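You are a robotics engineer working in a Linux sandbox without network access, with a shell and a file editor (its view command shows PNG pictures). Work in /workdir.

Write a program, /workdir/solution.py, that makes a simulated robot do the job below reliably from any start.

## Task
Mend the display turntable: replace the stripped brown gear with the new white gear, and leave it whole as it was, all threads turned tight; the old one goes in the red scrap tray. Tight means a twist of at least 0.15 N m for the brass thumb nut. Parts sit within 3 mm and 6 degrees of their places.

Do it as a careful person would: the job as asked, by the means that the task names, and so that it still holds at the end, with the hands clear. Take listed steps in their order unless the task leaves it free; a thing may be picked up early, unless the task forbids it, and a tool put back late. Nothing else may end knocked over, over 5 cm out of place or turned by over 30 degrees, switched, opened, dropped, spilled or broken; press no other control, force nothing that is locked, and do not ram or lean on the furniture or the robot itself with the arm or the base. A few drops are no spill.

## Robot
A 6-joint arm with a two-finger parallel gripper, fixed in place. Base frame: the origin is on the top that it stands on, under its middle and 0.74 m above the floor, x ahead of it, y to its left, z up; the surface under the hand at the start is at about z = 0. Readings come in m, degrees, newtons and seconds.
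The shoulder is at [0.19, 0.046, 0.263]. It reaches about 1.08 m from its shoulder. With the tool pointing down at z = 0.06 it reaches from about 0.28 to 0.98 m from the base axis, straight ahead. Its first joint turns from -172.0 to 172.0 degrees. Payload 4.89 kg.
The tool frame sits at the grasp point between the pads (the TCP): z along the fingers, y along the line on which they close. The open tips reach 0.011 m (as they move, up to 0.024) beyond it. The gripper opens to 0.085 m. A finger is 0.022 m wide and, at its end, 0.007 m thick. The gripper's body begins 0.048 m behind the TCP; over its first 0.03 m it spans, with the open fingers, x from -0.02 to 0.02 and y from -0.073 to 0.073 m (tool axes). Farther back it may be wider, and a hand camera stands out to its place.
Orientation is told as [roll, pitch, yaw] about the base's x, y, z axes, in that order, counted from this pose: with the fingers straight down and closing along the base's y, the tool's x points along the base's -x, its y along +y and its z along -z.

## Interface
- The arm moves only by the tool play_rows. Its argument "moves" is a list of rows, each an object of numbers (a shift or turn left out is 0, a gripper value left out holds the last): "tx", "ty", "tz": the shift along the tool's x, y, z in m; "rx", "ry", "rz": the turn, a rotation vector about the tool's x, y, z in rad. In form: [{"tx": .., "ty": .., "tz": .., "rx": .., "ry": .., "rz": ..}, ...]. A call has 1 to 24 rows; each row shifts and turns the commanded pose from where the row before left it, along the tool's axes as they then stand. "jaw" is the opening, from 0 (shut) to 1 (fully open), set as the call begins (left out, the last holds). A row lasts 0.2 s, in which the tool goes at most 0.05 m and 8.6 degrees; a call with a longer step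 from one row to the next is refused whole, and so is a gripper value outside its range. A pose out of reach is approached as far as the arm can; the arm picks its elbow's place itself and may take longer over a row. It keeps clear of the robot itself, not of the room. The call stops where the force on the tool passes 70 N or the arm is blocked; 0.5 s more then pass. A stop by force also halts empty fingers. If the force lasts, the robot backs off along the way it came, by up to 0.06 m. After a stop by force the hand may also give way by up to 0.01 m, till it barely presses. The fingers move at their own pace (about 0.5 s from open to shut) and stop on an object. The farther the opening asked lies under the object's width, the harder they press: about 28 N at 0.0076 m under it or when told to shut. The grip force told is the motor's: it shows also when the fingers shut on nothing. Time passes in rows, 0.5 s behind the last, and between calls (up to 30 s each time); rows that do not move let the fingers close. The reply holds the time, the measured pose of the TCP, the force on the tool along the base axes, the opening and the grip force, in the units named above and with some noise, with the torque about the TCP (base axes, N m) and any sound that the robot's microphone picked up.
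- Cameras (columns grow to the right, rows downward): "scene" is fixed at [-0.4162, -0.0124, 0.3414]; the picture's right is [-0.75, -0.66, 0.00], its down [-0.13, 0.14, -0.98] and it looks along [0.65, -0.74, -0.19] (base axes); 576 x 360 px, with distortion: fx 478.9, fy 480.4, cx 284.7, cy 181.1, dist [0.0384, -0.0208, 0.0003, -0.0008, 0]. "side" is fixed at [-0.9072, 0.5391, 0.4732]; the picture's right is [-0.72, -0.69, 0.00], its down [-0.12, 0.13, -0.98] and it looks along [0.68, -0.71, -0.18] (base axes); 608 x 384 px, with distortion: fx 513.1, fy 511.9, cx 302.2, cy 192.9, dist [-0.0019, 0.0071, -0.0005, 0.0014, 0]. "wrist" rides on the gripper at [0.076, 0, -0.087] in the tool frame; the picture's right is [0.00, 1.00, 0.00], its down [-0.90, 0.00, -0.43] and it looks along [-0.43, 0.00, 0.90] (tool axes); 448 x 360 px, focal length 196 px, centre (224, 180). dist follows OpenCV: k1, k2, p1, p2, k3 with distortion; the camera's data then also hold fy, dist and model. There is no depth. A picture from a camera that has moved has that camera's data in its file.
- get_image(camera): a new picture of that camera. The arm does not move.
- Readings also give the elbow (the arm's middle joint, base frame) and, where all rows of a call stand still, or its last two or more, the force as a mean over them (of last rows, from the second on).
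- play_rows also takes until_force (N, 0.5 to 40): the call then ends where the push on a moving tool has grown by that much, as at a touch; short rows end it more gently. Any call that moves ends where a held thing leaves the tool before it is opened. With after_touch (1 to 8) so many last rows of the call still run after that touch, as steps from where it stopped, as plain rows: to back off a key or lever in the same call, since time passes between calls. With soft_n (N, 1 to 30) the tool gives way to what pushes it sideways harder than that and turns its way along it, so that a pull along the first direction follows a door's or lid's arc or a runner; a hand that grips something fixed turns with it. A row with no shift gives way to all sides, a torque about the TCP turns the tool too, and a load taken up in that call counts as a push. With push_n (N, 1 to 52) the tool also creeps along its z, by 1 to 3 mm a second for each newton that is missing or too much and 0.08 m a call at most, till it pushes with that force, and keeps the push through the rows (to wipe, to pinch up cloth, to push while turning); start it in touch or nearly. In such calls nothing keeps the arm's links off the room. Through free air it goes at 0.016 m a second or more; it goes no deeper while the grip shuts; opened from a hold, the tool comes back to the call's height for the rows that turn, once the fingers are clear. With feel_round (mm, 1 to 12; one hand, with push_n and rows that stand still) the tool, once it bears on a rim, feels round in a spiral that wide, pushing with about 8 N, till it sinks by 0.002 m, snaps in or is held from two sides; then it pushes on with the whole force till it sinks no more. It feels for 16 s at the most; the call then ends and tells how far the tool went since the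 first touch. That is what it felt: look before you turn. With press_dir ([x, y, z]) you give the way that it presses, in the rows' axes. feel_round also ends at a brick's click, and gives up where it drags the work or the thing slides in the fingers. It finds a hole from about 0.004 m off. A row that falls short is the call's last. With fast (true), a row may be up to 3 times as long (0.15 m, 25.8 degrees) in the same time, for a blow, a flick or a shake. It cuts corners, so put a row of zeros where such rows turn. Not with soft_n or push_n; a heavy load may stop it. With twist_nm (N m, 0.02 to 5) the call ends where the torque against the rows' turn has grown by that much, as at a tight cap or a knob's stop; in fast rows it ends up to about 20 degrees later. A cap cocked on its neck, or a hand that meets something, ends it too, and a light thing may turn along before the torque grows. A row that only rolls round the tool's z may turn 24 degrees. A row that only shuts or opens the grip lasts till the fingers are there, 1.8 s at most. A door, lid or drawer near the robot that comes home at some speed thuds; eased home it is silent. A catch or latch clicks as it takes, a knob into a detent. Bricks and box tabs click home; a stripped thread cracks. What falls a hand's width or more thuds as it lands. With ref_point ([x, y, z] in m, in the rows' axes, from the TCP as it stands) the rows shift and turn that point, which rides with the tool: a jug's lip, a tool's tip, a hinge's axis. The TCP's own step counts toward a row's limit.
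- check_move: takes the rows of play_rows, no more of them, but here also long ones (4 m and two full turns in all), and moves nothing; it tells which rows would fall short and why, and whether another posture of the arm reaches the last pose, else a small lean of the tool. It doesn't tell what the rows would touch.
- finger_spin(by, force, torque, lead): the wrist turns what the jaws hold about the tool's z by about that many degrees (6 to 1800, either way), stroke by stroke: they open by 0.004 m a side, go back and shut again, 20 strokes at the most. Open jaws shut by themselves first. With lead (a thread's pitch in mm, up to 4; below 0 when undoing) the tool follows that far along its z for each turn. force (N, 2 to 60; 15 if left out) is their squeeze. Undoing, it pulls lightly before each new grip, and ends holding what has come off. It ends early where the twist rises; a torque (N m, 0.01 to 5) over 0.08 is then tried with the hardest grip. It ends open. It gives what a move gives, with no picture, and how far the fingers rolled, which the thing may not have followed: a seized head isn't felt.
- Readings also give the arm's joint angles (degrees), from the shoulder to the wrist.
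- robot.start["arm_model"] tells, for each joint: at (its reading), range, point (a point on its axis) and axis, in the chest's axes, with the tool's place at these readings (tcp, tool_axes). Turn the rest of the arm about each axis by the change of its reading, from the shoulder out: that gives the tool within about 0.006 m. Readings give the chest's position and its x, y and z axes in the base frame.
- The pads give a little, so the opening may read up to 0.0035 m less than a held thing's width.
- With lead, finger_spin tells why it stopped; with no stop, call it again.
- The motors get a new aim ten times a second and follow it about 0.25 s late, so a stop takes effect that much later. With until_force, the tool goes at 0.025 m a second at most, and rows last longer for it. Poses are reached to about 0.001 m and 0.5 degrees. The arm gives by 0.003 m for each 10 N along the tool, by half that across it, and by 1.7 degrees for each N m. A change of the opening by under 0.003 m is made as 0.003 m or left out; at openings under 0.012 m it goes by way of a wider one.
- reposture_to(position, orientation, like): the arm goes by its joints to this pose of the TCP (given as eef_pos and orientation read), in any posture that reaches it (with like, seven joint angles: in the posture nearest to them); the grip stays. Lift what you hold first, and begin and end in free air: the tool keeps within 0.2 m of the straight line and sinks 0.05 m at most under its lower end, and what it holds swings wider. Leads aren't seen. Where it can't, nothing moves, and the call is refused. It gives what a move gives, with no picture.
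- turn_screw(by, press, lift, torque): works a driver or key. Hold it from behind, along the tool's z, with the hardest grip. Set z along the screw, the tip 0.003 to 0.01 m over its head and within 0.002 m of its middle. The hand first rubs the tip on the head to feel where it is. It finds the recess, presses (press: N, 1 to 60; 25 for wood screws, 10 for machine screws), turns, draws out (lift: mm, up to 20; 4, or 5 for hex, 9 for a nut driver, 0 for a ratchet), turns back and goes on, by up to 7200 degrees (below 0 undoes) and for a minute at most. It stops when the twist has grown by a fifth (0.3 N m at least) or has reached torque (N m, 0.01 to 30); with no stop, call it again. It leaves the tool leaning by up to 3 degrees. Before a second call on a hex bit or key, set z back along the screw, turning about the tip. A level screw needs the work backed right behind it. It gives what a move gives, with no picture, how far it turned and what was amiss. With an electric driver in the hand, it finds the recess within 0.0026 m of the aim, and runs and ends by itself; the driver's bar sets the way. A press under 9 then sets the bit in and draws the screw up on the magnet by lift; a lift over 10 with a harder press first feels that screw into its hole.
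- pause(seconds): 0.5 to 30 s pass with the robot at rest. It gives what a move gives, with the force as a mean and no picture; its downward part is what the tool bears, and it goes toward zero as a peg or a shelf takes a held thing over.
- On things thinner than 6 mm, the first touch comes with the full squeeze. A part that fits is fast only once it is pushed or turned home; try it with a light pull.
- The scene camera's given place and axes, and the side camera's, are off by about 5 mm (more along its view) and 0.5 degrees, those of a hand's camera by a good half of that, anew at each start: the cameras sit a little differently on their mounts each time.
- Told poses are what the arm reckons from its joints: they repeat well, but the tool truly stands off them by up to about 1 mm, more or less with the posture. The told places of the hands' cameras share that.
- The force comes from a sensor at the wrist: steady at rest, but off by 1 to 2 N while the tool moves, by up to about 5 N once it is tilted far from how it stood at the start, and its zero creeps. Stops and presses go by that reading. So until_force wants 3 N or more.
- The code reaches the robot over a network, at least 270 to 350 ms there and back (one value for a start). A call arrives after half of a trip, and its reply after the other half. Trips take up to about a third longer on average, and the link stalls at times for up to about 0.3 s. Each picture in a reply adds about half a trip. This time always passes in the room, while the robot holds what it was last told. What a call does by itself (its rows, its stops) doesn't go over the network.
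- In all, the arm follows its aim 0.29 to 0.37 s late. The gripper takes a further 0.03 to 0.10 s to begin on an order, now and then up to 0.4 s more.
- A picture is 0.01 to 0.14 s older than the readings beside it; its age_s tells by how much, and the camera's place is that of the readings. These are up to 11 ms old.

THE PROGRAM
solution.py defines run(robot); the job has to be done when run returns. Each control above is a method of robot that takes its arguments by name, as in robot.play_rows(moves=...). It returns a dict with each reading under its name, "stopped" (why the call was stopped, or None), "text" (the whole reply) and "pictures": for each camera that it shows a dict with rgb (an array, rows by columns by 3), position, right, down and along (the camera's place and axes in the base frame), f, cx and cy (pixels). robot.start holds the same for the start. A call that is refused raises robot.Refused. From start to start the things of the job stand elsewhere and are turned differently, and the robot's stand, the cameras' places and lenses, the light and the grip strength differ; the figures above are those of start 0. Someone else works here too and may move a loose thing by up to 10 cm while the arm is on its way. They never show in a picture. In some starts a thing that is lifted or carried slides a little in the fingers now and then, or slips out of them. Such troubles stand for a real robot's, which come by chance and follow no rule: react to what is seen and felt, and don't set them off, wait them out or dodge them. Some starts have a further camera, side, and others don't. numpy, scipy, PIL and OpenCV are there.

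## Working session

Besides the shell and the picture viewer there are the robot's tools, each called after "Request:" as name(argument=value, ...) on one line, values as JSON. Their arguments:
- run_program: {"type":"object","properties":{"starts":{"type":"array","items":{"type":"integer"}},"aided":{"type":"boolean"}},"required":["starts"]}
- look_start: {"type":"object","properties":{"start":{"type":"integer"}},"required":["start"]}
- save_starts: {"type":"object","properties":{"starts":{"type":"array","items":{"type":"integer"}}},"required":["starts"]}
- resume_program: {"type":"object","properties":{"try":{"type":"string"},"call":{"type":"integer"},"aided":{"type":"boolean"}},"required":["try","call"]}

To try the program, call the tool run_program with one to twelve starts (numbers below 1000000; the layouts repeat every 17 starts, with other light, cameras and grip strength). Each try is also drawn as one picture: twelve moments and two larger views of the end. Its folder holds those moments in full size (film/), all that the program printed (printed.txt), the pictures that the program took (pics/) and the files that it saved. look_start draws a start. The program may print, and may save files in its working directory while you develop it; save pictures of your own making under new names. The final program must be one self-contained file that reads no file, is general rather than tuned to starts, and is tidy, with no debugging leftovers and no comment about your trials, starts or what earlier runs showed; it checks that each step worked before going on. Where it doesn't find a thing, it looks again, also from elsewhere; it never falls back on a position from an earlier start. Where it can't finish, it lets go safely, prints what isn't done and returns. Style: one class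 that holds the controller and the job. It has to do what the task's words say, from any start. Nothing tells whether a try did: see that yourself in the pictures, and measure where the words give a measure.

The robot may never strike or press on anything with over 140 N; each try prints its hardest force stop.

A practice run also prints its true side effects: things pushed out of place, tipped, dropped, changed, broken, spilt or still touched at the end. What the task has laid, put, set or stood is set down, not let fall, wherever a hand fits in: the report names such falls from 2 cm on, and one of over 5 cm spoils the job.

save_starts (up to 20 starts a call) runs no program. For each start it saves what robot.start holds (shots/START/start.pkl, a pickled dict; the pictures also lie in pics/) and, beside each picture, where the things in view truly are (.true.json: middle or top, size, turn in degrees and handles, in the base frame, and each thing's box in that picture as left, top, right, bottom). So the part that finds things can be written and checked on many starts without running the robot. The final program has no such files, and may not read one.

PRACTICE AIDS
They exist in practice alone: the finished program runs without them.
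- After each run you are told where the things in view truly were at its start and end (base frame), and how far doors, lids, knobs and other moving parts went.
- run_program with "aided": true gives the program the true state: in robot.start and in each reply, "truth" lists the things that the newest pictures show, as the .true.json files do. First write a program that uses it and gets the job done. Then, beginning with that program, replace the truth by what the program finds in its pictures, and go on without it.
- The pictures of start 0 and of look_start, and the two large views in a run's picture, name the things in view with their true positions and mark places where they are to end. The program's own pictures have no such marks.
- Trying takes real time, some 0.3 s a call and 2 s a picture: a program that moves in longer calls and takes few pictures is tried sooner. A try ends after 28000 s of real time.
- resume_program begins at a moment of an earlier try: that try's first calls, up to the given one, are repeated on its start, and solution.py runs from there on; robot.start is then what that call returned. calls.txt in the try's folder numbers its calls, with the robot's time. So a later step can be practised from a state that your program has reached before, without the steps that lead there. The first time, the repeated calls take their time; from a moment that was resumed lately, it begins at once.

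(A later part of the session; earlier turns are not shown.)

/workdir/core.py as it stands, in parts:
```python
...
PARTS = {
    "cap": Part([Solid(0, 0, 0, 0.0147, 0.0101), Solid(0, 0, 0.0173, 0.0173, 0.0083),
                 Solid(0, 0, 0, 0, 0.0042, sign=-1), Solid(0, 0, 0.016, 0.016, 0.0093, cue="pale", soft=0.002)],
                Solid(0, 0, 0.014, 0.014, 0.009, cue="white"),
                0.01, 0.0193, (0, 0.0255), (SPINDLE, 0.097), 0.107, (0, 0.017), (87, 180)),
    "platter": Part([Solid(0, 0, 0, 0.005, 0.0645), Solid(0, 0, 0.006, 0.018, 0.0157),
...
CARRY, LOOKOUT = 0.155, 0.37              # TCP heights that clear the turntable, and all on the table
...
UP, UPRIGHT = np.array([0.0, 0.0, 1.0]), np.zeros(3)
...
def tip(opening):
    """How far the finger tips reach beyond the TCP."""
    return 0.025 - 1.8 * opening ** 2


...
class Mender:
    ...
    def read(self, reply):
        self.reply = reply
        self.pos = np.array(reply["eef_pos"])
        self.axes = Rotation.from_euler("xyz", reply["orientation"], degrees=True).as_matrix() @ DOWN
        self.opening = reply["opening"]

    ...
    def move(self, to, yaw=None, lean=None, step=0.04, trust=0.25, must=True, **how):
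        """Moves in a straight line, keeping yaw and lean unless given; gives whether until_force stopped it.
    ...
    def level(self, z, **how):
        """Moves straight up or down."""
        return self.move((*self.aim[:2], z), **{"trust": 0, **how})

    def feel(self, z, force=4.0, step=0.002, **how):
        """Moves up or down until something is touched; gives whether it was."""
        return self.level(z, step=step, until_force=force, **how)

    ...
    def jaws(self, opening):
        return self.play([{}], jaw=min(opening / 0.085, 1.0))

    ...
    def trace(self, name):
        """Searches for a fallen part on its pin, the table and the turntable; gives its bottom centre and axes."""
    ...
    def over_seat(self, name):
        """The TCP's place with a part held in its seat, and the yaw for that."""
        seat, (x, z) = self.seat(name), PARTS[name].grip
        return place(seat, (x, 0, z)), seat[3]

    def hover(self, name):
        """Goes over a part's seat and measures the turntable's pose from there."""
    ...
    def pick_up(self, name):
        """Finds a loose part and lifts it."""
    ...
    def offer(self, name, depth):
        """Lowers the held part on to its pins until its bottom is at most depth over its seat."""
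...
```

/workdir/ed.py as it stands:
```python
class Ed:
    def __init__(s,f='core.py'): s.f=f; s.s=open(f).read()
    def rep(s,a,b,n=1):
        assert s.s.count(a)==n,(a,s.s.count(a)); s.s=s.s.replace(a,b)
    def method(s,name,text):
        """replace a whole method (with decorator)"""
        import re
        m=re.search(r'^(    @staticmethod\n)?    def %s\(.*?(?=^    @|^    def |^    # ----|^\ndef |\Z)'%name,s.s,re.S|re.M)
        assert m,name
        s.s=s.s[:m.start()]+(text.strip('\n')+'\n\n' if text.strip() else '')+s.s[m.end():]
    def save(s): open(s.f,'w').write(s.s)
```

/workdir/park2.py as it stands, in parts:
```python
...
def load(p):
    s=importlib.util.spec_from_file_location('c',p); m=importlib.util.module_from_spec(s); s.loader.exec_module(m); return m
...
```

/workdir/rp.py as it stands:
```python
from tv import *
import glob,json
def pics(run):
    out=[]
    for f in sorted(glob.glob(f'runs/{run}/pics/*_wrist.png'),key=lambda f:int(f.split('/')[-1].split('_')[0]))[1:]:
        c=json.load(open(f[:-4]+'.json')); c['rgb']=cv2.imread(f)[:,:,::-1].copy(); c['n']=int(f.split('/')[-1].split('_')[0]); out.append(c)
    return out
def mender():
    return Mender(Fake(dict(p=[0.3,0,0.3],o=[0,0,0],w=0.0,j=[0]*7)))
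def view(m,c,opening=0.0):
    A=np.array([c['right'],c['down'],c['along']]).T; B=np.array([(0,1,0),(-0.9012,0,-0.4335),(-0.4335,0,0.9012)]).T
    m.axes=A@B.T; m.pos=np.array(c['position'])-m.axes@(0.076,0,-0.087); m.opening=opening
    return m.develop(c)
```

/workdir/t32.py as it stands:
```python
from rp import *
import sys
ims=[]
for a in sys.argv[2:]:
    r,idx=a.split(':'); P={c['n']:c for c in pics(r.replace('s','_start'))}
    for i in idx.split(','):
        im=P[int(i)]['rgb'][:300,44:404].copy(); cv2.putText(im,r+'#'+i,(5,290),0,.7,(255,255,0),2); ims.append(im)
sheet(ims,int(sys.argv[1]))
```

View /workdir/runs/041_start95/film.png

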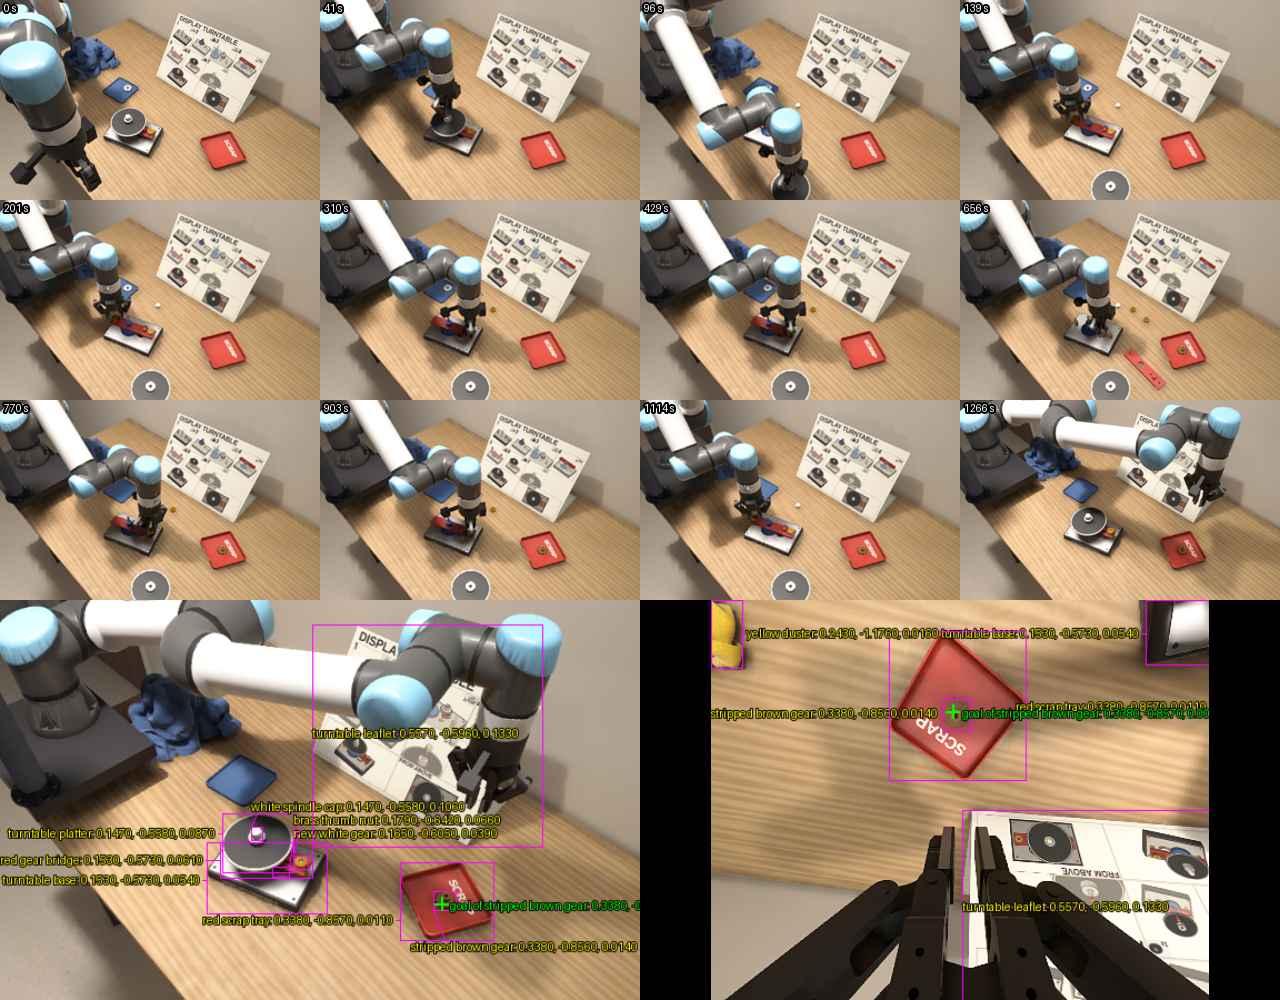

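```bash
cd /workdir && python3 - <<'EOF'
from rp import *
P=pics('041_start95'); print([c['n'] for c in P][-8:])
EOF
python3 - <<'EOF'
import glob,re
for f in sorted(glob.glob('/workdir/runs/0[23]*_start*/trace.txt')):
    L=open(f).read().split('\n')
    idx=[i for i,l in enumerate(L) if '> offer cap' in l]
    if not idx: continue
    out=[]
    for l in L[idx[-1]:]:
        if 'check_scrap' in l: break
        if re.search(r"until_force': (4|5|25|40)|push_n",l):
            t=l.split('}')[1].split()
            out.append('%s:%.1f%s'%(re.search(r"(until_force|push_n)': (\d+)",l)[2],1000*float(t[2]),'*' if 'snap' in l or 'click' in l else ''))
    print(f.split('/')[-2],' '.join(out))
EOF
tail -22 runs/041_start96/calls.txt
```

```text
[508, 563, 566, 573, 586, 589, 597, 612]
020_start32 4:130.3 8:122.9 4:123.2 25:121.6* 5:137.8
020_start37 4:130.4 8:123.9 4:123.8 25:123.5 5:139.5
020_start38 4:132.0 8:123.8 4:123.8 25:121.8* 5:137.6
020_start39 4:131.0 8:123.6 4:123.5 25:123.4 5:139.1
021_start36 4:124.6 25:124.2 5:138.9 5:122.2 5:122.3 5:122.7
021_start40 4:131.1 8:123.8 4:123.7 25:123.7 5:139.3
021_start41 4:130.2 8:123.7 4:123.4 25:122.5* 5:137.7
021_start43 4:130.2 8:123.1 4:123.2 25:122.0* 5:138.0
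021_start44 4:131.1 8:124.1 4:124.2 25:120.1 5:138.9
021_start45 4:130.0 8:122.9 4:123.4 25:122.2* 5:138.1
024_start36 4:130.4 8:123.6 4:123.7 25:123.3 5:138.7 40:137.7*
024_start47 4:122.8 25:122.7 5:139.6 40:138.3*
024_start48 4:129.8 8:123.2 4:123.3 25:123.2 5:138.7 40:137.6*
024_start49 4:123.3 25:123.0 5:139.3 40:138.1*
024_start50 4:130.3 8:123.3 4:123.2 25:123.2 5:139.1 40:139.1
024_start51 4:131.4 8:124.7 4:124.7 25:123.5* 5:138.0
024_start52 4:130.3 8:121.9* 4:121.9 25:121.8 5:138.3 40:138.2
026_start53 4:131.0 8:124.3 4:124.2 25:122.9* 5:138.7
026_start54 4:131.4 8:124.4 4:124.4 25:122.2* 5:137.7
026_start55 4:130.2 8:123.3 4:123.3 25:122.1* 5:138.2
026_start56 4:132.0 8:124.1 4:124.1 25:122.7* 5:138.1
026_start58 4:131.3 8:124.6 4:124.4 25:123.5* 5:137.9
026_start59 4:124.8 25:120.8* 5:138.2
026_start60 4:130.2 8:123.3 4:123.0 25:121.9* 5:138.2
026_start61 4:130.9 8:123.3 4:123.5 25:122.0* 5:138.0
026_start62 4:130.6 8:123.6 4:123.6 25:122.5* 5:137.6
026_start63 4:131.3 8:123.7 4:123.9 25:122.5* 5:138.0
026_start64 4:130.3 8:123.6 4:123.7 25:120.5* 5:138.4
039_start83 4:130.2 8:123.0 4:123.1 25:121.8* 5:138.0
039_start85 4:125.7 25:124.5* 5:139.1
557 1319.7 s play_rows
558 1321.5 s play_rows
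559 1323.5 s play_rows
560 1323.8 s get_image
561 1325.3 s play_rows
562 1326.9 s play_rows
563 1329.7 s play_rows
564 1335.0 s play_rows
565 1336.2 s play_rows
566 1337.6 s play_rows
567 1340.8 s play_rows
568 1342.2 s play_rows
569 1343.4 s play_rows
570 1344.8 s play_rows
571 1346.0 s play_rows
572 1348.5 s play_rows
573 1351.9 s play_rows
574 1353.1 s play_rows
575 1356.3 s play_rows
576 1356.6 s get_image
577 1358.4 s play_rows
578 1359.6 s play_rows
```

```bash
cd /workdir && python3 t32.py 3 041s95:563,566,573 && cat > solution.py <<'EOF'
def run(robot):
    def show(tag, r):
        print(tag, r["t"], r["eef_pos"], r["wrist_force"], [l for l in r["text"].split("\n") if "snap" in l or "sound" in l or "stopped" in l or "heard" in l])
    show("start", robot.start)
    for force, count in ((44, 3), (52, 3), (52, 8)):
        show(force, robot.play_rows(moves=[{}] * count, push_n=force))
    show("up", robot.play_rows(moves=[{"tz": -0.02}] * 2))
    print([t for t in robot.get_image(camera="wrist").get("truth", []) if "cap" in t["name"]])
EOF
```

```text
(no output)
```

Request:
resume_program(try="041_start96", call=573, aided=true)

```text
start 96: the program ran to its end; ended at 1360 s after 5 calls; force stops 0; side effects: none; picture: runs/042_start96/film.png
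truly, at the start (base frame, m): turntable base middle [0.308, -0.476, 0.054], turned -82.0 degrees; large blue gear middle [0.306, -0.46, 0.053], turned -82.0 degrees; new white gear middle [0.301, -0.21, 0.014], turned -56.0 degrees; red gear bridge middle [0.308, -0.476, 0.061], turned -82.0 degrees; turntable platter middle [0.306, -0.46, 0.087], turned -82.0 degrees; brass thumb nut middle [0.297, -0.403, 0.066], turned -82.0 degrees; brass thumb nut middle [0.319, -0.549, 0.066], turned -82.0 degrees; white spindle cap middle [0.306, -0.46, 0.106], turned -82.0 degrees; stripped brown gear middle [0.315, -0.51, 0.039], turned -82.0 degrees; red scrap tray top [0.278, -0.752, 0.004], turned -105.0 degrees; turntable leaflet middle [0.526, -0.456, 0.133], turned -88.0 degrees; blue spares tray middle [0.3, -0.188, 0.006], turned -113.0 degrees
truly, at the end (base frame, m): turntable base middle [0.308, -0.471, 0.054], turned -82.0 degrees; large blue gear middle [0.306, -0.455, 0.053], turned -81.0 degrees; new white gear middle [0.313, -0.505, 0.039], turned 35.0 degrees; red gear bridge middle [0.308, -0.471, 0.061], turned -82.0 degrees; turntable platter middle [0.306, -0.455, 0.087], turned -82.0 degrees; brass thumb nut middle [0.297, -0.398, 0.066], turned -149.0 degrees; brass thumb nut middle [0.319, -0.544, 0.066], turned -94.0 degrees; white spindle cap middle [0.306, -0.456, 0.107], turned -82.0 degrees; stripped brown gear middle [0.281, -0.753, 0.014], turned -114.0 degrees; red scrap tray top [0.278, -0.752, 0.004], turned -105.0 degrees; turntable leaflet middle [0.526, -0.456, 0.133], turned -88.0 degrees; blue spares tray middle [0.3, -0.188, 0.006], turned -113.0 degrees; red scrap tray middle [0.278, -0.752, 0.011], turned -105.0 degrees
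start 1351.9 [0.3068, -0.4546, 0.1397] [0.6, 1.3, 1.7] ["stopped in row 12: the force on the tool changed by as much as was asked; the commanded pose now lies on the row's line, as far along as the tool got"]
44 1353.5 [0.3068, -0.4546, 0.1393] [-2.2, 12.6, 40.9] []
52 1355.2 [0.3069, -0.4547, 0.1392] [-3.6, 15.1, 51.1] []
52 1357.8 [0.3069, -0.4547, 0.1392] [-3.3, 15.1, 51.3] []
up 1359.2 [0.3069, -0.4543, 0.1584] [0.1, 0.5, -0.6] []
[{'name': 'white spindle cap', 'centre': [0.306, -0.456, 0.107], 'size': [0.02, 0.02, 0.017], 'yaw': -82.0, 'tilt': 0, 'foot_top_z': [0.098, 0.115]}]
```

View /workdir/tmp/m.png

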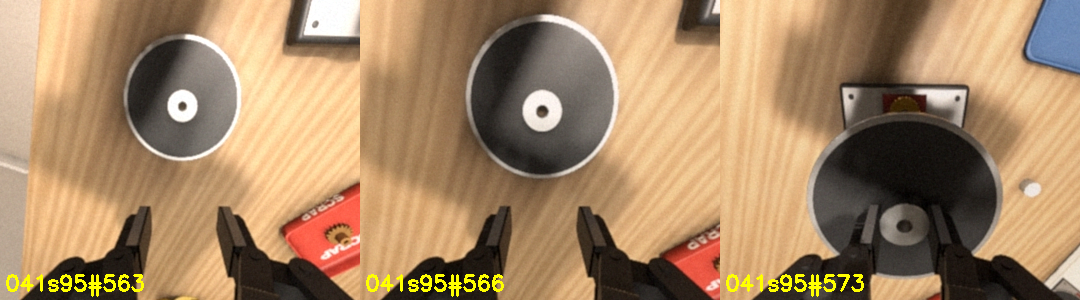

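```bash
cd /workdir; cat > solution.py <<'EOF'
SKIP = ('t','eef_pos','orientation','wrist_force','moment','opening','grasp_force','joint angles','elbow','chest position','chest axes','truth')
def run(robot):
    def show(tag, r):
        print(tag, r["t"], r["eef_pos"], r["wrist_force"], r["moment"], r["opening"], [l[:90] for l in r["text"].split("\n") if l.split(":")[0] not in SKIP and not l.startswith("joints allow")])
        return r
    r = show("up", robot.play_rows(moves=[{"tz": -0.005}], jaw=0))
    r = show("open", robot.play_rows(moves=[{}], jaw=0.37))
    dz = r["eef_pos"][2] - 0.1235
    show("down", robot.play_rows(moves=[{"tz": dz / 4}] * 4))
    show("shut", robot.play_rows(moves=[{}], jaw=0))
    show("pull", robot.play_rows(moves=[{"tz": -0.001}] * 6, until_force=4))
    print([t for t in robot.get_image(camera="wrist").get("truth", []) if "cap" in t["name"] or "platter" in t["name"]])
EOF
```

```text
(no output)
```

Request:
resume_program(try="041_start96", call=573, aided=true)

```text
start 96: the program ran to its end; ended at 1360 s after 6 calls; force stops 0; side effects: tt cap is still touched; picture: runs/043_start96/film.png
truly, at the start (base frame, m): turntable base middle [0.308, -0.476, 0.054], turned -82.0 degrees; large blue gear middle [0.306, -0.46, 0.053], turned -82.0 degrees; new white gear middle [0.301, -0.21, 0.014], turned -56.0 degrees; red gear bridge middle [0.308, -0.476, 0.061], turned -82.0 degrees; turntable platter middle [0.306, -0.46, 0.087], turned -82.0 degrees; brass thumb nut middle [0.297, -0.403, 0.066], turned -82.0 degrees; brass thumb nut middle [0.319, -0.549, 0.066], turned -82.0 degrees; white spindle cap middle [0.306, -0.46, 0.106], turned -82.0 degrees; stripped brown gear middle [0.315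, -0.51, 0.039], turned -82.0 degrees; red scrap tray top [0.278, -0.752, 0.004], turned -105.0 degrees; turntable leaflet middle [0.526, -0.456, 0.133], turned -88.0 degrees; blue spares tray middle [0.3, -0.188, 0.006], turned -113.0 degrees
truly, at the end (base frame, m): turntable base middle [0.308, -0.471, 0.054], turned -82.0 degrees; large blue gear middle [0.306, -0.455, 0.053], turned -81.0 degrees; new white gear middle [0.313, -0.505, 0.039], turned 35.0 degrees; red gear bridge middle [0.308, -0.471, 0.061], turned -82.0 degrees; turntable platter middle [0.306, -0.455, 0.087], turned -82.0 degrees; brass thumb nut middle [0.297, -0.398, 0.066], turned -149.0 degrees; brass thumb nut middle [0.319, -0.544, 0.066], turned -94.0 degrees; white spindle cap middle [0.306, -0.455, 0.107], turned -82.0 degrees; stripped brown gear middle [0.281, -0.753, 0.014], turned -114.0 degrees; red scrap tray top [0.278, -0.752, 0.004], turned -105.0 degrees; turntable leaflet middle [0.526, -0.456, 0.133], turned -88.0 degrees; blue spares tray middle [0.3, -0.188, 0.006], turned -113.0 degrees; red scrap tray middle [0.278, -0.752, 0.011], turned -105.0 degrees
up 1353.1 [0.3071, -0.4544, 0.1439] [0.2, 0.8, 0.1] [-0.13, 0.04, 0.01] 0.0 []
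open 1354.5 [0.307, -0.4544, 0.1439] [0.2, 0.5, 0.0] [-0.09, 0.03, 0.01] 0.0319 ['mean force: [-0.03, 0.73, 0.17]']
down 1356.3 [0.307, -0.4546, 0.1234] [-0.4, 0.2, 0.2] [-0.06, -0.04, 0.01] 0.0319 []
shut 1357.7 [0.3058, -0.4547, 0.1237] [-3.7, 0.1, 0.6] [-0.06, -0.01, 0.0] 0.0192 ['mean force: [-3.01, 0.1, 0.82]']
pull 1359.3 [0.3058, -0.4547, 0.1237] [-1.3, 0.0, 0.6] [-0.05, -0.06, 0.0] 0.0192 ['stopped in row 4: the force on the tool changed by as much as was asked; the commanded pos']
[{'name': 'turntable platter', 'centre': [0.306, -0.455, 0.087], 'size': [0.129, 0.129, 0.018], 'yaw': -82.0, 'tilt': 0, 'foot_top_z': [0.078, 0.096]}, {'name': 'white spindle cap', 'centre': [0.306, -0.455, 0.107], 'size': [0.02, 0.02, 0.017], 'yaw': -82.0, 'tilt': 0, 'foot_top_z': [0.098, 0.115]}]
```

```bash
cd /workdir && grep -h "snap" runs/0[23]*_start*/trace.txt | sed 's/.*op [0-9.]* //' | grep -o "[a-z]*: [^]]*snap[^]]*" | cut -c1-200 | sort | uniq -c | sort -rn | head; echo; grep -A8 "> offer cap" runs/024_start50/trace.txt | tail -1 | cut -c1-700; grep -A12 "> offer cap" runs/024_start50/trace.txt | grep feel_round | cut -c1-800;  grep -A12 "> offer cap" runs/024_start52/trace.txt | grep feel_round | cut -c1-800
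python3 - <<'EOF'
import glob,re,collections
c=collections.Counter()
for f in sorted(glob.glob('/workdir/runs/0[23]*_start*/trace.txt')):
    L=open(f).read().split('\n')
    idx=[i for i,l in enumerate(L) if '> take_off cap' in l]
    if not idx: continue
    out=[]
    for l in L[idx[0]:idx[0]+40]:
        if 'free_spot' in l: break
        m=re.search(r"until_force': (15|20|28)\}",l)
        if m: out.append(m[1]+('T' if 'changed by' in l else ''))
    c[' '.join(out)]+=1
print(c)
EOF
cat > solution.py <<'EOF'
SKIP = ('t','eef_pos','orientation','wrist_force','moment','opening','grasp_force','joint angles','elbow','chest position','chest axes','truth')
def run(robot):
    def show(tag, r):
        print(tag, r["t"], r["eef_pos"], r["wrist_force"], r["opening"], [l[:140] for l in r["text"].split("\n") if l.split(":")[0] not in SKIP and not l.startswith("joints allow")])
        return r
    show("start", robot.start)
    show("up", robot.play_rows(moves=[{"tz": -0.001}]))
    show("pull", robot.play_rows(moves=[{"tz": -0.001}] * 10, until_force=9))
    print([t for t in robot.get_image(camera="wrist").get("truth", []) if "cap" in t["name"]])
EOF
```

```text
      7 : the force on the tool changed by as much  ['heard: snap', "stopped in row 13: the force on the tool changed by as much as was asked; the commanded pose now lies on the row's line, as far along as th
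      7 : the force on the tool changed by as much  ['heard: snap', "stopped in row 12: the force on the tool changed by as much as was asked; the commanded pose now lies on the row's line, as far along as th
      5 : the force on the tool changed by as much  ['heard: snap', "stopped in row 14: the force on the tool changed by as much as was asked; the commanded pose now lies on the row's line, as far along as th
      3 heard: snap'
      3 : the force on the tool changed by as much  ['heard: snap', "stopped in row 17: the force on the tool changed by as much as was asked; the commanded pose now lies on the row's line, as far along as th
      2 : the force on the tool changed by as much  ['heard: snap', "stopped in row 15: the force on the tool changed by as much as was asked; the commanded pose now lies on the row's line, as far along as th
      1 heard: snap', 'stopped in row 2: it sank and bears again, or is held from two sides; the commanded pose is now the measured one'
      1 : the force on the tool changed by as much  ['heard: snap', "stopped in row 16: the force on the tool changed by as much as was asked; the commanded pose now lies on the row's line, as far along as th
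      1 : the force on the tool changed by as much  ['heard: snap', "stopped in row 11: the force on the tool changed by as much as was asked; the commanded pose now lies on the row's line, as far along as th

 1340.6    . 2 {'push_n': 8, 'feel_round': 3} 0.3113 -0.4998 0.1233 | -0.2 -0.1 -96.1 F 1.3 -0.1 0.4 Mz 0.01 op 0.0192 stopped in row 2: it sank and bears again, or is held from two sides; the commanded pose is now the measured one ['the tool went since the first touch: [-0.0002, 0.0009, -0.007]', 'stopped in row 2: it sank and bears again, or is held from two sides; the commanded pose is now the measured one']
 1340.6    . 2 {'push_n': 8, 'feel_round': 3} 0.3113 -0.4998 0.1233 | -0.2 -0.1 -96.1 F 1.3 -0.1 0.4 Mz 0.01 op 0.0192 stopped in row 2: it sank and bears again, or is held from two sides; the commanded pose is now the measured one ['the tool went since the first touch: [-0.0002, 0.0009, -0.007]', 'stopped in row 2: it sank and bears again, or is held from two sides; the commanded pose is now the measured one']
 1304.7    . 2 {'push_n': 8, 'feel_round': 3} 0.2968 -0.6077 0.1219 | 0.1 -0.1 -131.8 F 0.3 -0.3 2.1 Mz -0.01 op 0.0192 stopped in row 2: it sank and bears again, or is held from two sides; the commanded pose is now the measured one ['the tool went since the first touch: [-0.0005, 0.0009, -0.0083]', 'heard: snap', 'stopped in row 2: it sank and bears again, or is held from two sides; the commanded pose is now the measured one']
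Counter({'15': 57, '15T 20': 3})
```

Request:
resume_program(try="041_start96", call=564, aided=true)

```text
start 96: the program ran to its end; ended at 1340 s after 3 calls; force stops 0; side effects: tt cap is still touched; picture: runs/044_start96/film.png
truly, at the start (base frame, m): turntable base middle [0.308, -0.476, 0.054], turned -82.0 degrees; large blue gear middle [0.306, -0.46, 0.053], turned -82.0 degrees; new white gear middle [0.301, -0.21, 0.014], turned -56.0 degrees; red gear bridge middle [0.308, -0.476, 0.061], turned -82.0 degrees; turntable platter middle [0.306, -0.46, 0.087], turned -82.0 degrees; brass thumb nut middle [0.297, -0.403, 0.066], turned -82.0 degrees; brass thumb nut middle [0.319, -0.549, 0.066], turned -82.0 degrees; white spindle cap middle [0.306, -0.46, 0.106], turned -82.0 degrees; stripped brown gear middle [0.315, -0.51, 0.039], turned -82.0 degrees; red scrap tray top [0.278, -0.752, 0.004], turned -105.0 degrees; turntable leaflet middle [0.526, -0.456, 0.133], turned -88.0 degrees; blue spares tray middle [0.3, -0.188, 0.006], turned -113.0 degrees
truly, at the end (base frame, m): turntable base middle [0.308, -0.471, 0.054], turned -82.0 degrees; large blue gear middle [0.306, -0.455, 0.053], turned -81.0 degrees; new white gear middle [0.313, -0.505, 0.039], turned 35.0 degrees; red gear bridge middle [0.308, -0.471, 0.061], turned -82.0 degrees; turntable platter middle [0.306, -0.455, 0.087], turned -82.0 degrees; brass thumb nut middle [0.297, -0.398, 0.066], turned -149.0 degrees; brass thumb nut middle [0.319, -0.544, 0.066], turned -94.0 degrees; white spindle cap middle [0.306, -0.455, 0.118], turned -82.0 degrees; stripped brown gear middle [0.281, -0.753, 0.014], turned -114.0 degrees; red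 scrap tray top [0.278, -0.752, 0.004], turned -105.0 degrees; turntable leaflet middle [0.526, -0.456, 0.133], turned -88.0 degrees; blue spares tray middle [0.3, -0.188, 0.006], turned -113.0 degrees; red scrap tray middle [0.278, -0.752, 0.011], turned -105.0 degrees
start 1335.0 [0.3056, -0.4544, 0.1232] [0.4, 0.1, 0.7] 0.0192 ['mean force: [-2.01, 1.77, 6.56]', 'the tool went since the first touch: [-0.001, 0.0002, -0.0071]', 'stopped in row 2: it sank and bears again, or is held from two sides; the commanded pose is now the measured one']
up 1336.2 [0.3058, -0.4541, 0.1239] [0.0, 0.6, -0.7] 0.0192 []
pull 1339.2 [0.3057, -0.4543, 0.134] [-0.2, 1.0, -0.8] 0.0192 []
[{'name': 'white spindle cap', 'centre': [0.306, -0.455, 0.118], 'size': [0.02, 0.02, 0.017], 'yaw': -82.0, 'tilt': 0, 'foot_top_z': [0.109, 0.126]}]
```

```bash
cd /workdir; grep -n "heard" runs/024_start50/trace.txt | cut -c1-60,150-330; grep -A14 "> take_off cap" runs/039_start85/trace.txt | head -16 | cut -c1-220; sed -n '/> offer cap/,/check_scrap/p' runs/024_start50/trace.txt | cut -c1-150; cat > solution.py <<'EOF'
SKIP = ('t','eef_pos','orientation','wrist_force','moment','opening','grasp_force','joint angles','elbow','chest position','chest axes','truth')
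def run(robot):
    def show(tag, r):
        print(tag, r["t"], r["eef_pos"], r["wrist_force"], r["opening"], [l[:40] for l in r["text"].split("\n") if l.split(":")[0] not in SKIP and not l.startswith("joints allow")])
        return r
    r = robot.play_rows(moves=[{"tz": -0.005}], jaw=0)
    r = robot.play_rows(moves=[{}], jaw=0.37)
    dz = r["eef_pos"][2] - 0.1235
    robot.play_rows(moves=[{"tz": dz / 4}] * 4)
    show("shut", robot.play_rows(moves=[{}], jaw=0))
    for i in range(9):
        r = show("pull", robot.play_rows(moves=[{"tz": -0.0008}, {}, {}]))
        if r["eef_pos"][2] > 0.127: break
    print([t for t in robot.get_image(camera="wrist").get("truth", []) if "cap" in t["name"]])
EOF
```

```text
84:   49.2   . 6 {'until_force': 15} 0.31 -0.5041 0.1386 | -
856: 1347.8   . 1 {'jaw': 0.367} 0.3112 -0.5003 0.1231 | -0.
   31.1  > take_off cap
   31.1   > hover cap
   37.5    . 15 {} 0.17 -0.5965 0.1557 | -0.1 -0.3 -121.4 F 0.2 0.3 -0.3 Mz -0.02 op 0.0853  
   37.5    look #8 hover/take_off
   37.5    fit 41 [ 162.3 -609.4    0.   238.6] d [ 0.1  0.3  0.  -0. ] q 0.98 
   37.5   > grasp cap [ 0.1706 -0.5958  0.1225] -121.4038
   39.9    . 1 {'jaw': 0.368} 0.1707 -0.5956 0.1557 | 0.0 0.1 -121.3 F -0.2 0.1 -0.2 Mz -0.02 op 0.0315  
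   41.4    . 3 {'until_force': 8} 0.1706 -0.5953 0.1426 | 0.0 0.1 -121.3 F 0.3 -0.1 -0.2 Mz -0.01 op 0.0315  
   43.6    . 6 {'until_force': 5} 0.1707 -0.5956 0.1226 | 0.0 0.1 -121.3 F 0.1 0.4 -0.5 Mz -0.01 op 0.0315  
   45.0    . 1 {'jaw': 0.0} 0.1704 -0.5953 0.1227 | -0.1 0.1 -121.3 F -1.6 1.7 0.3 Mz 0.01 op 0.0191  
   47.1   . 6 {'until_force': 15} 0.1704 -0.5954 0.1389 | 0.0 0.1 -121.3 F 0.1 -0.2 -0.5 Mz -0.03 op 0.0191  ['heard: pop']
   48.3   . 1 {} 0.1703 -0.5957 0.156 | 0.0 0.0 -121.3 F -0.1 -0.3 -0.4 Mz -0.02 op 0.0191  
   48.3   > free_spot cap 0
   48.3    > parking_spot cap 0 []
   48.3     = [[0.32, -0.685], -121.404]
--
 1327.8   > offer cap 0.006
 1327.8    > hover cap
 1330.0     . 5 {} 0.3118 -0.5007 0.1546 | 0.0 0.0 -96.1 F 0.6 -0.1 -0.9 Mz 0.01 op 0.0192  
 1330.0     look #38 hover/offer
 1330.0     fit 37 [ 309.8 -516.7    0.   263.7] d [-0.2  0.1  0.  -0.2] q 0.92 
 1331.8    . 1 {} 0.3114 -0.5008 0.1547 | 0.0 0.0 -96.1 F 1.0 -0.2 -0.8 Mz 0.02 op 0.0192  
 1333.5    . 3 {'until_force': 6} 0.3115 -0.5007 0.1446 | 0.0 0.0 -96.1 F 1.2 -0.1 -0.6 Mz 0.01 op 0.0192  
 1336.4    . 13 {'until_force': 4.0} 0.3114 -0.5008 0.1303 | -0.1 0.0 -96.1 F 0.8 0.0 -0.4 Mz 0.0 op 0.0192 stopped in row 10: the force on the tool c
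 1340.6    . 2 {'push_n': 8, 'feel_round': 3} 0.3113 -0.4998 0.1233 | -0.2 -0.1 -96.1 F 1.3 -0.1 0.4 Mz 0.01 op 0.0192 stopped in row 2: it sank and b
 1341.8    . 1 {} 0.3111 -0.5 0.1242 | -0.2 -0.2 -96.1 F 1.4 -0.4 -0.5 Mz 0.01 op 0.0192  
 1343.2    . 2 {'until_force': 4.0} 0.3114 -0.5 0.1232 | -0.2 -0.2 -96.1 F 1.6 -0.5 -0.3 Mz 0.01 op 0.0192 stopped in row 2: the force on the tool cha
 1343.2    = 0.1225
 1346.4   . 21 {'until_force': 25} 0.3111 -0.5003 0.1232 | -0.2 -0.2 -96.1 F 1.1 -0.1 0.6 Mz 0.0 op 0.0192 stopped in row 12: the force on the tool ch
 1347.8   . 1 {'jaw': 0.367} 0.3112 -0.5003 0.1231 | -0.2 -0.2 -96.1 F 1.5 0.1 -0.7 Mz 0.01 op 0.0312  ['heard: snap']
 1347.8   > press_home cap True
 1349.0    . 1 {} 0.3115 -0.4996 0.1507 | -0.2 -0.2 -96.1 F 0.9 -0.3 -1.2 Mz -0.01 op 0.0312  
 1350.5    . 1 {'jaw': 0.0} 0.3115 -0.4996 0.1508 | -0.2 -0.2 -96.1 F 1.0 -0.6 -1.1 Mz -0.01 op 0.0  
 1351.7    . 1 {} 0.3109 -0.5006 0.1506 | -0.2 -0.2 -96.1 F 1.2 -0.5 -0.8 Mz 0.0 op 0.0  
 1354.1    . 9 {'until_force': 5} 0.3119 -0.5011 0.1391 | -0.2 -0.2 -96.1 F 1.2 0.0 0.3 Mz 0.01 op 0.0 stopped in row 8: the force on the tool changed
 1357.6    . 21 {'until_force': 40} 0.3119 -0.5012 0.1391 | 0.0 0.0 -96.1 F 0.8 0.1 1.0 Mz 0.01 op 0.0 stopped in row 13: the force on the tool change
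 1358.8    . 1 {} 0.3122 -0.5011 0.1544 | 0.0 0.0 -96.1 F 1.1 0.0 -0.9 Mz -0.02 op 0.0  
 1358.8  > check_scrap brown gear
```

Request:
resume_program(try="041_start96", call=573, aided=true)

```text
start 96: the program ran to its end; ended at 1373 s after 14 calls; force stops 0; side effects: tt cap is still touched; picture: runs/045_start96/film.png
truly, at the start (base frame, m): turntable base middle [0.308, -0.476, 0.054], turned -82.0 degrees; large blue gear middle [0.306, -0.46, 0.053], turned -82.0 degrees; new white gear middle [0.301, -0.21, 0.014], turned -56.0 degrees; red gear bridge middle [0.308, -0.476, 0.061], turned -82.0 degrees; turntable platter middle [0.306, -0.46, 0.087], turned -82.0 degrees; brass thumb nut middle [0.297, -0.403, 0.066], turned -82.0 degrees; brass thumb nut middle [0.319, -0.549, 0.066], turned -82.0 degrees; white spindle cap middle [0.306, -0.46, 0.106], turned -82.0 degrees; stripped brown gear middle [0.315, -0.51, 0.039], turned -82.0 degrees; red scrap tray top [0.278, -0.752, 0.004], turned -105.0 degrees; turntable leaflet middle [0.526, -0.456, 0.133], turned -88.0 degrees; blue spares tray middle [0.3, -0.188, 0.006], turned -113.0 degrees
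truly, at the end (base frame, m): turntable base middle [0.309, -0.47, 0.055], turned -82.0 degrees; large blue gear middle [0.307, -0.454, 0.055], turned -81.0 degrees; new white gear middle [0.314, -0.504, 0.04], turned 35.0 degrees; red gear bridge middle [0.309, -0.469, 0.062], turned -82.0 degrees; turntable platter middle [0.307, -0.454, 0.089], turned -82.0 degrees; brass thumb nut middle [0.299, -0.397, 0.069], turned -150.0 degrees; brass thumb nut middle [0.32, -0.543, 0.066], turned -94.0 degrees; white spindle cap middle [0.307, -0.455, 0.108], turned -81.0 degrees; stripped brown gear middle [0.281, -0.753, 0.014], turned -114.0 degrees; red scrap tray top [0.278, -0.752, 0.004], turned -105.0 degrees; turntable leaflet middle [0.526, -0.456, 0.133], turned -88.0 degrees; blue spares tray middle [0.3, -0.188, 0.006], turned -113.0 degrees; red scrap tray middle [0.278, -0.752, 0.011], turned -105.0 degrees
shut 1357.7 [0.3058, -0.4547, 0.1237] [-3.7, 0.1, 0.6] 0.0192 ['mean force: [-3.01, 0.1, 0.82]']
pull 1359.3 [0.3059, -0.4547, 0.1237] [-4.4, -1.4, 0.3] 0.0192 ['mean force: [-4.39, -1.21, 0.42]']
pull 1361.0 [0.3059, -0.4547, 0.1237] [-4.2, -1.5, 0.7] 0.0192 ['mean force: [-4.48, -1.39, 0.35]']
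pull 1362.6 [0.3059, -0.4547, 0.1237] [-4.3, -2.0, -1.7] 0.0192 ['mean force: [-4.28, -2.27, -2.02]']
pull 1364.2 [0.3059, -0.4547, 0.1238] [-4.0, -3.1, -4.7] 0.0192 ['mean force: [-4.04, -3.1, -4.71]']
pull 1365.8 [0.3059, -0.4546, 0.1239] [-3.6, -3.6, -7.4] 0.0192 ['mean force: [-3.54, -3.65, -7.1]']
pull 1367.4 [0.3059, -0.4546, 0.1239] [-3.2, -3.3, -7.4] 0.0192 ['mean force: [-3.5, -3.55, -7.28]']
pull 1369.0 [0.3062, -0.454, 0.1237] [-1.9, -2.5, -9.6] 0.0192 ['mean force: [-1.86, -2.61, -9.54]']
pull 1370.6 [0.3069, -0.454, 0.1246] [-0.6, 0.5, -13.1] 0.0192 ['mean force: [-0.72, 0.21, -13.17]']
pull 1372.2 [0.307, -0.4542, 0.1255] [0.4, -0.4, -16.8] 0.0192 ['mean force: [0.17, -0.24, -15.06]']
[{'name': 'white spindle cap', 'centre': [0.307, -0.455, 0.108], 'size': [0.02, 0.02, 0.017], 'yaw': -81.0, 'tilt': 1, 'foot_top_z': [0.1, 0.117]}]
```

```bash
cd /workdir && cat > tmp/e53.py <<'EOF'
import sys; sys.path.insert(0,'/workdir')
from ed import Ed
e=Ed()
e.rep('''        self.lean = UPRIGHT        # of the tool, as last asked for
''','''        self.lean = UPRIGHT        # of the tool, as last asked for
        self.awaits_snap = False   # whether the part that is being put on has yet to be heard snapping home
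''')
e.rep('''        self.opening = reply["opening"]
''','''        self.opening = reply["opening"]
        self.awaits_snap &= "snap" not in reply["text"]
''')
e.method('press_home','''
    def press_home(self, name):
        """Presses on a fitted part with the finger tips, which also tells whether it is down in its seat."""
        (opening, face), seat = PARTS[name].face, PARTS[name].seat[1]
        for again in (False, True):
            if again:   # the turntable may have shifted while the part went on
                self.hover(name)
            self.level(max(self.aim[2], seat + face + tip(opening) + 0.012))
            self.jaws(opening)
            home = seat + face + tip(self.opening)
            self.move((*self.over_seat(name)[0][:2], self.aim[2]))
            touched = self.feel(home - 0.006, 5)
            if touched and self.awaits_snap:
                self.feel(home - 0.03, 40, 0.0015)
            down = touched and self.pos[2] < home + 0.0015
            self.level(CARRY)
            if down and not self.awaits_snap:
                return
        raise RuntimeError(f"the {name} is not home in its seat")
''')
e.rep('''        self.pick_up(name)
        seat = self.offer(''','''        self.pick_up(name)
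        self.awaits_snap = name == "cap"
        seat = self.offer(''')
e.rep('''        firmly = name == "cap" and "snap" not in self.reply["text"]
''','')
e.rep('''        self.press_home(name, firmly)
''','''        self.press_home(name)
''')
e.save()
EOF
python3 tmp/e53.py && awk 'length>120' core.py; python3 -c "import core" && diff tmp/core_041.py core.py; python3 -c "
import pickle,glob
s=pickle.load(open(sorted(glob.glob('shots/*/start.pkl'))[0],'rb')); print('text' in s, [k for k in s])"
cp core.py solution.py && cp core.py tmp/core_046.py
```

```text
216a217
>         self.awaits_snap = False   # whether the part that is being put on has yet to be heard snapping home
226a228
>         self.awaits_snap &= "snap" not in reply["text"]
1072c1074
<     def press_home(self, name, firmly):
---
>     def press_home(self, name):
1083c1085
<             if touched and firmly:
---
>             if touched and self.awaits_snap:
1085,1086c1087,1089
<             if touched and self.pos[2] < home + 0.0015:
<                 self.level(CARRY)
---
>             down = touched and self.pos[2] < home + 0.0015
>             self.level(CARRY)
>             if down and not self.awaits_snap:
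1088c1091
<         raise RuntimeError(f"the {name} is not down in its seat")
---
>         raise RuntimeError(f"the {name} is not home in its seat")
1170a1174
>         self.awaits_snap = name == "cap"
1180d1183
<         firmly = name == "cap" and "snap" not in self.reply["text"]
1187c1190
<         self.press_home(name, firmly)
---
>         self.press_home(name)
True ['stopped', 'text', 't', 'eef_pos', 'orientation', 'wrist_force', 'moment', 'opening', 'grasp_force', 'joint angles', 'elbow', 'chest position', 'chest axes', 'pictures', 'arm_model']
```

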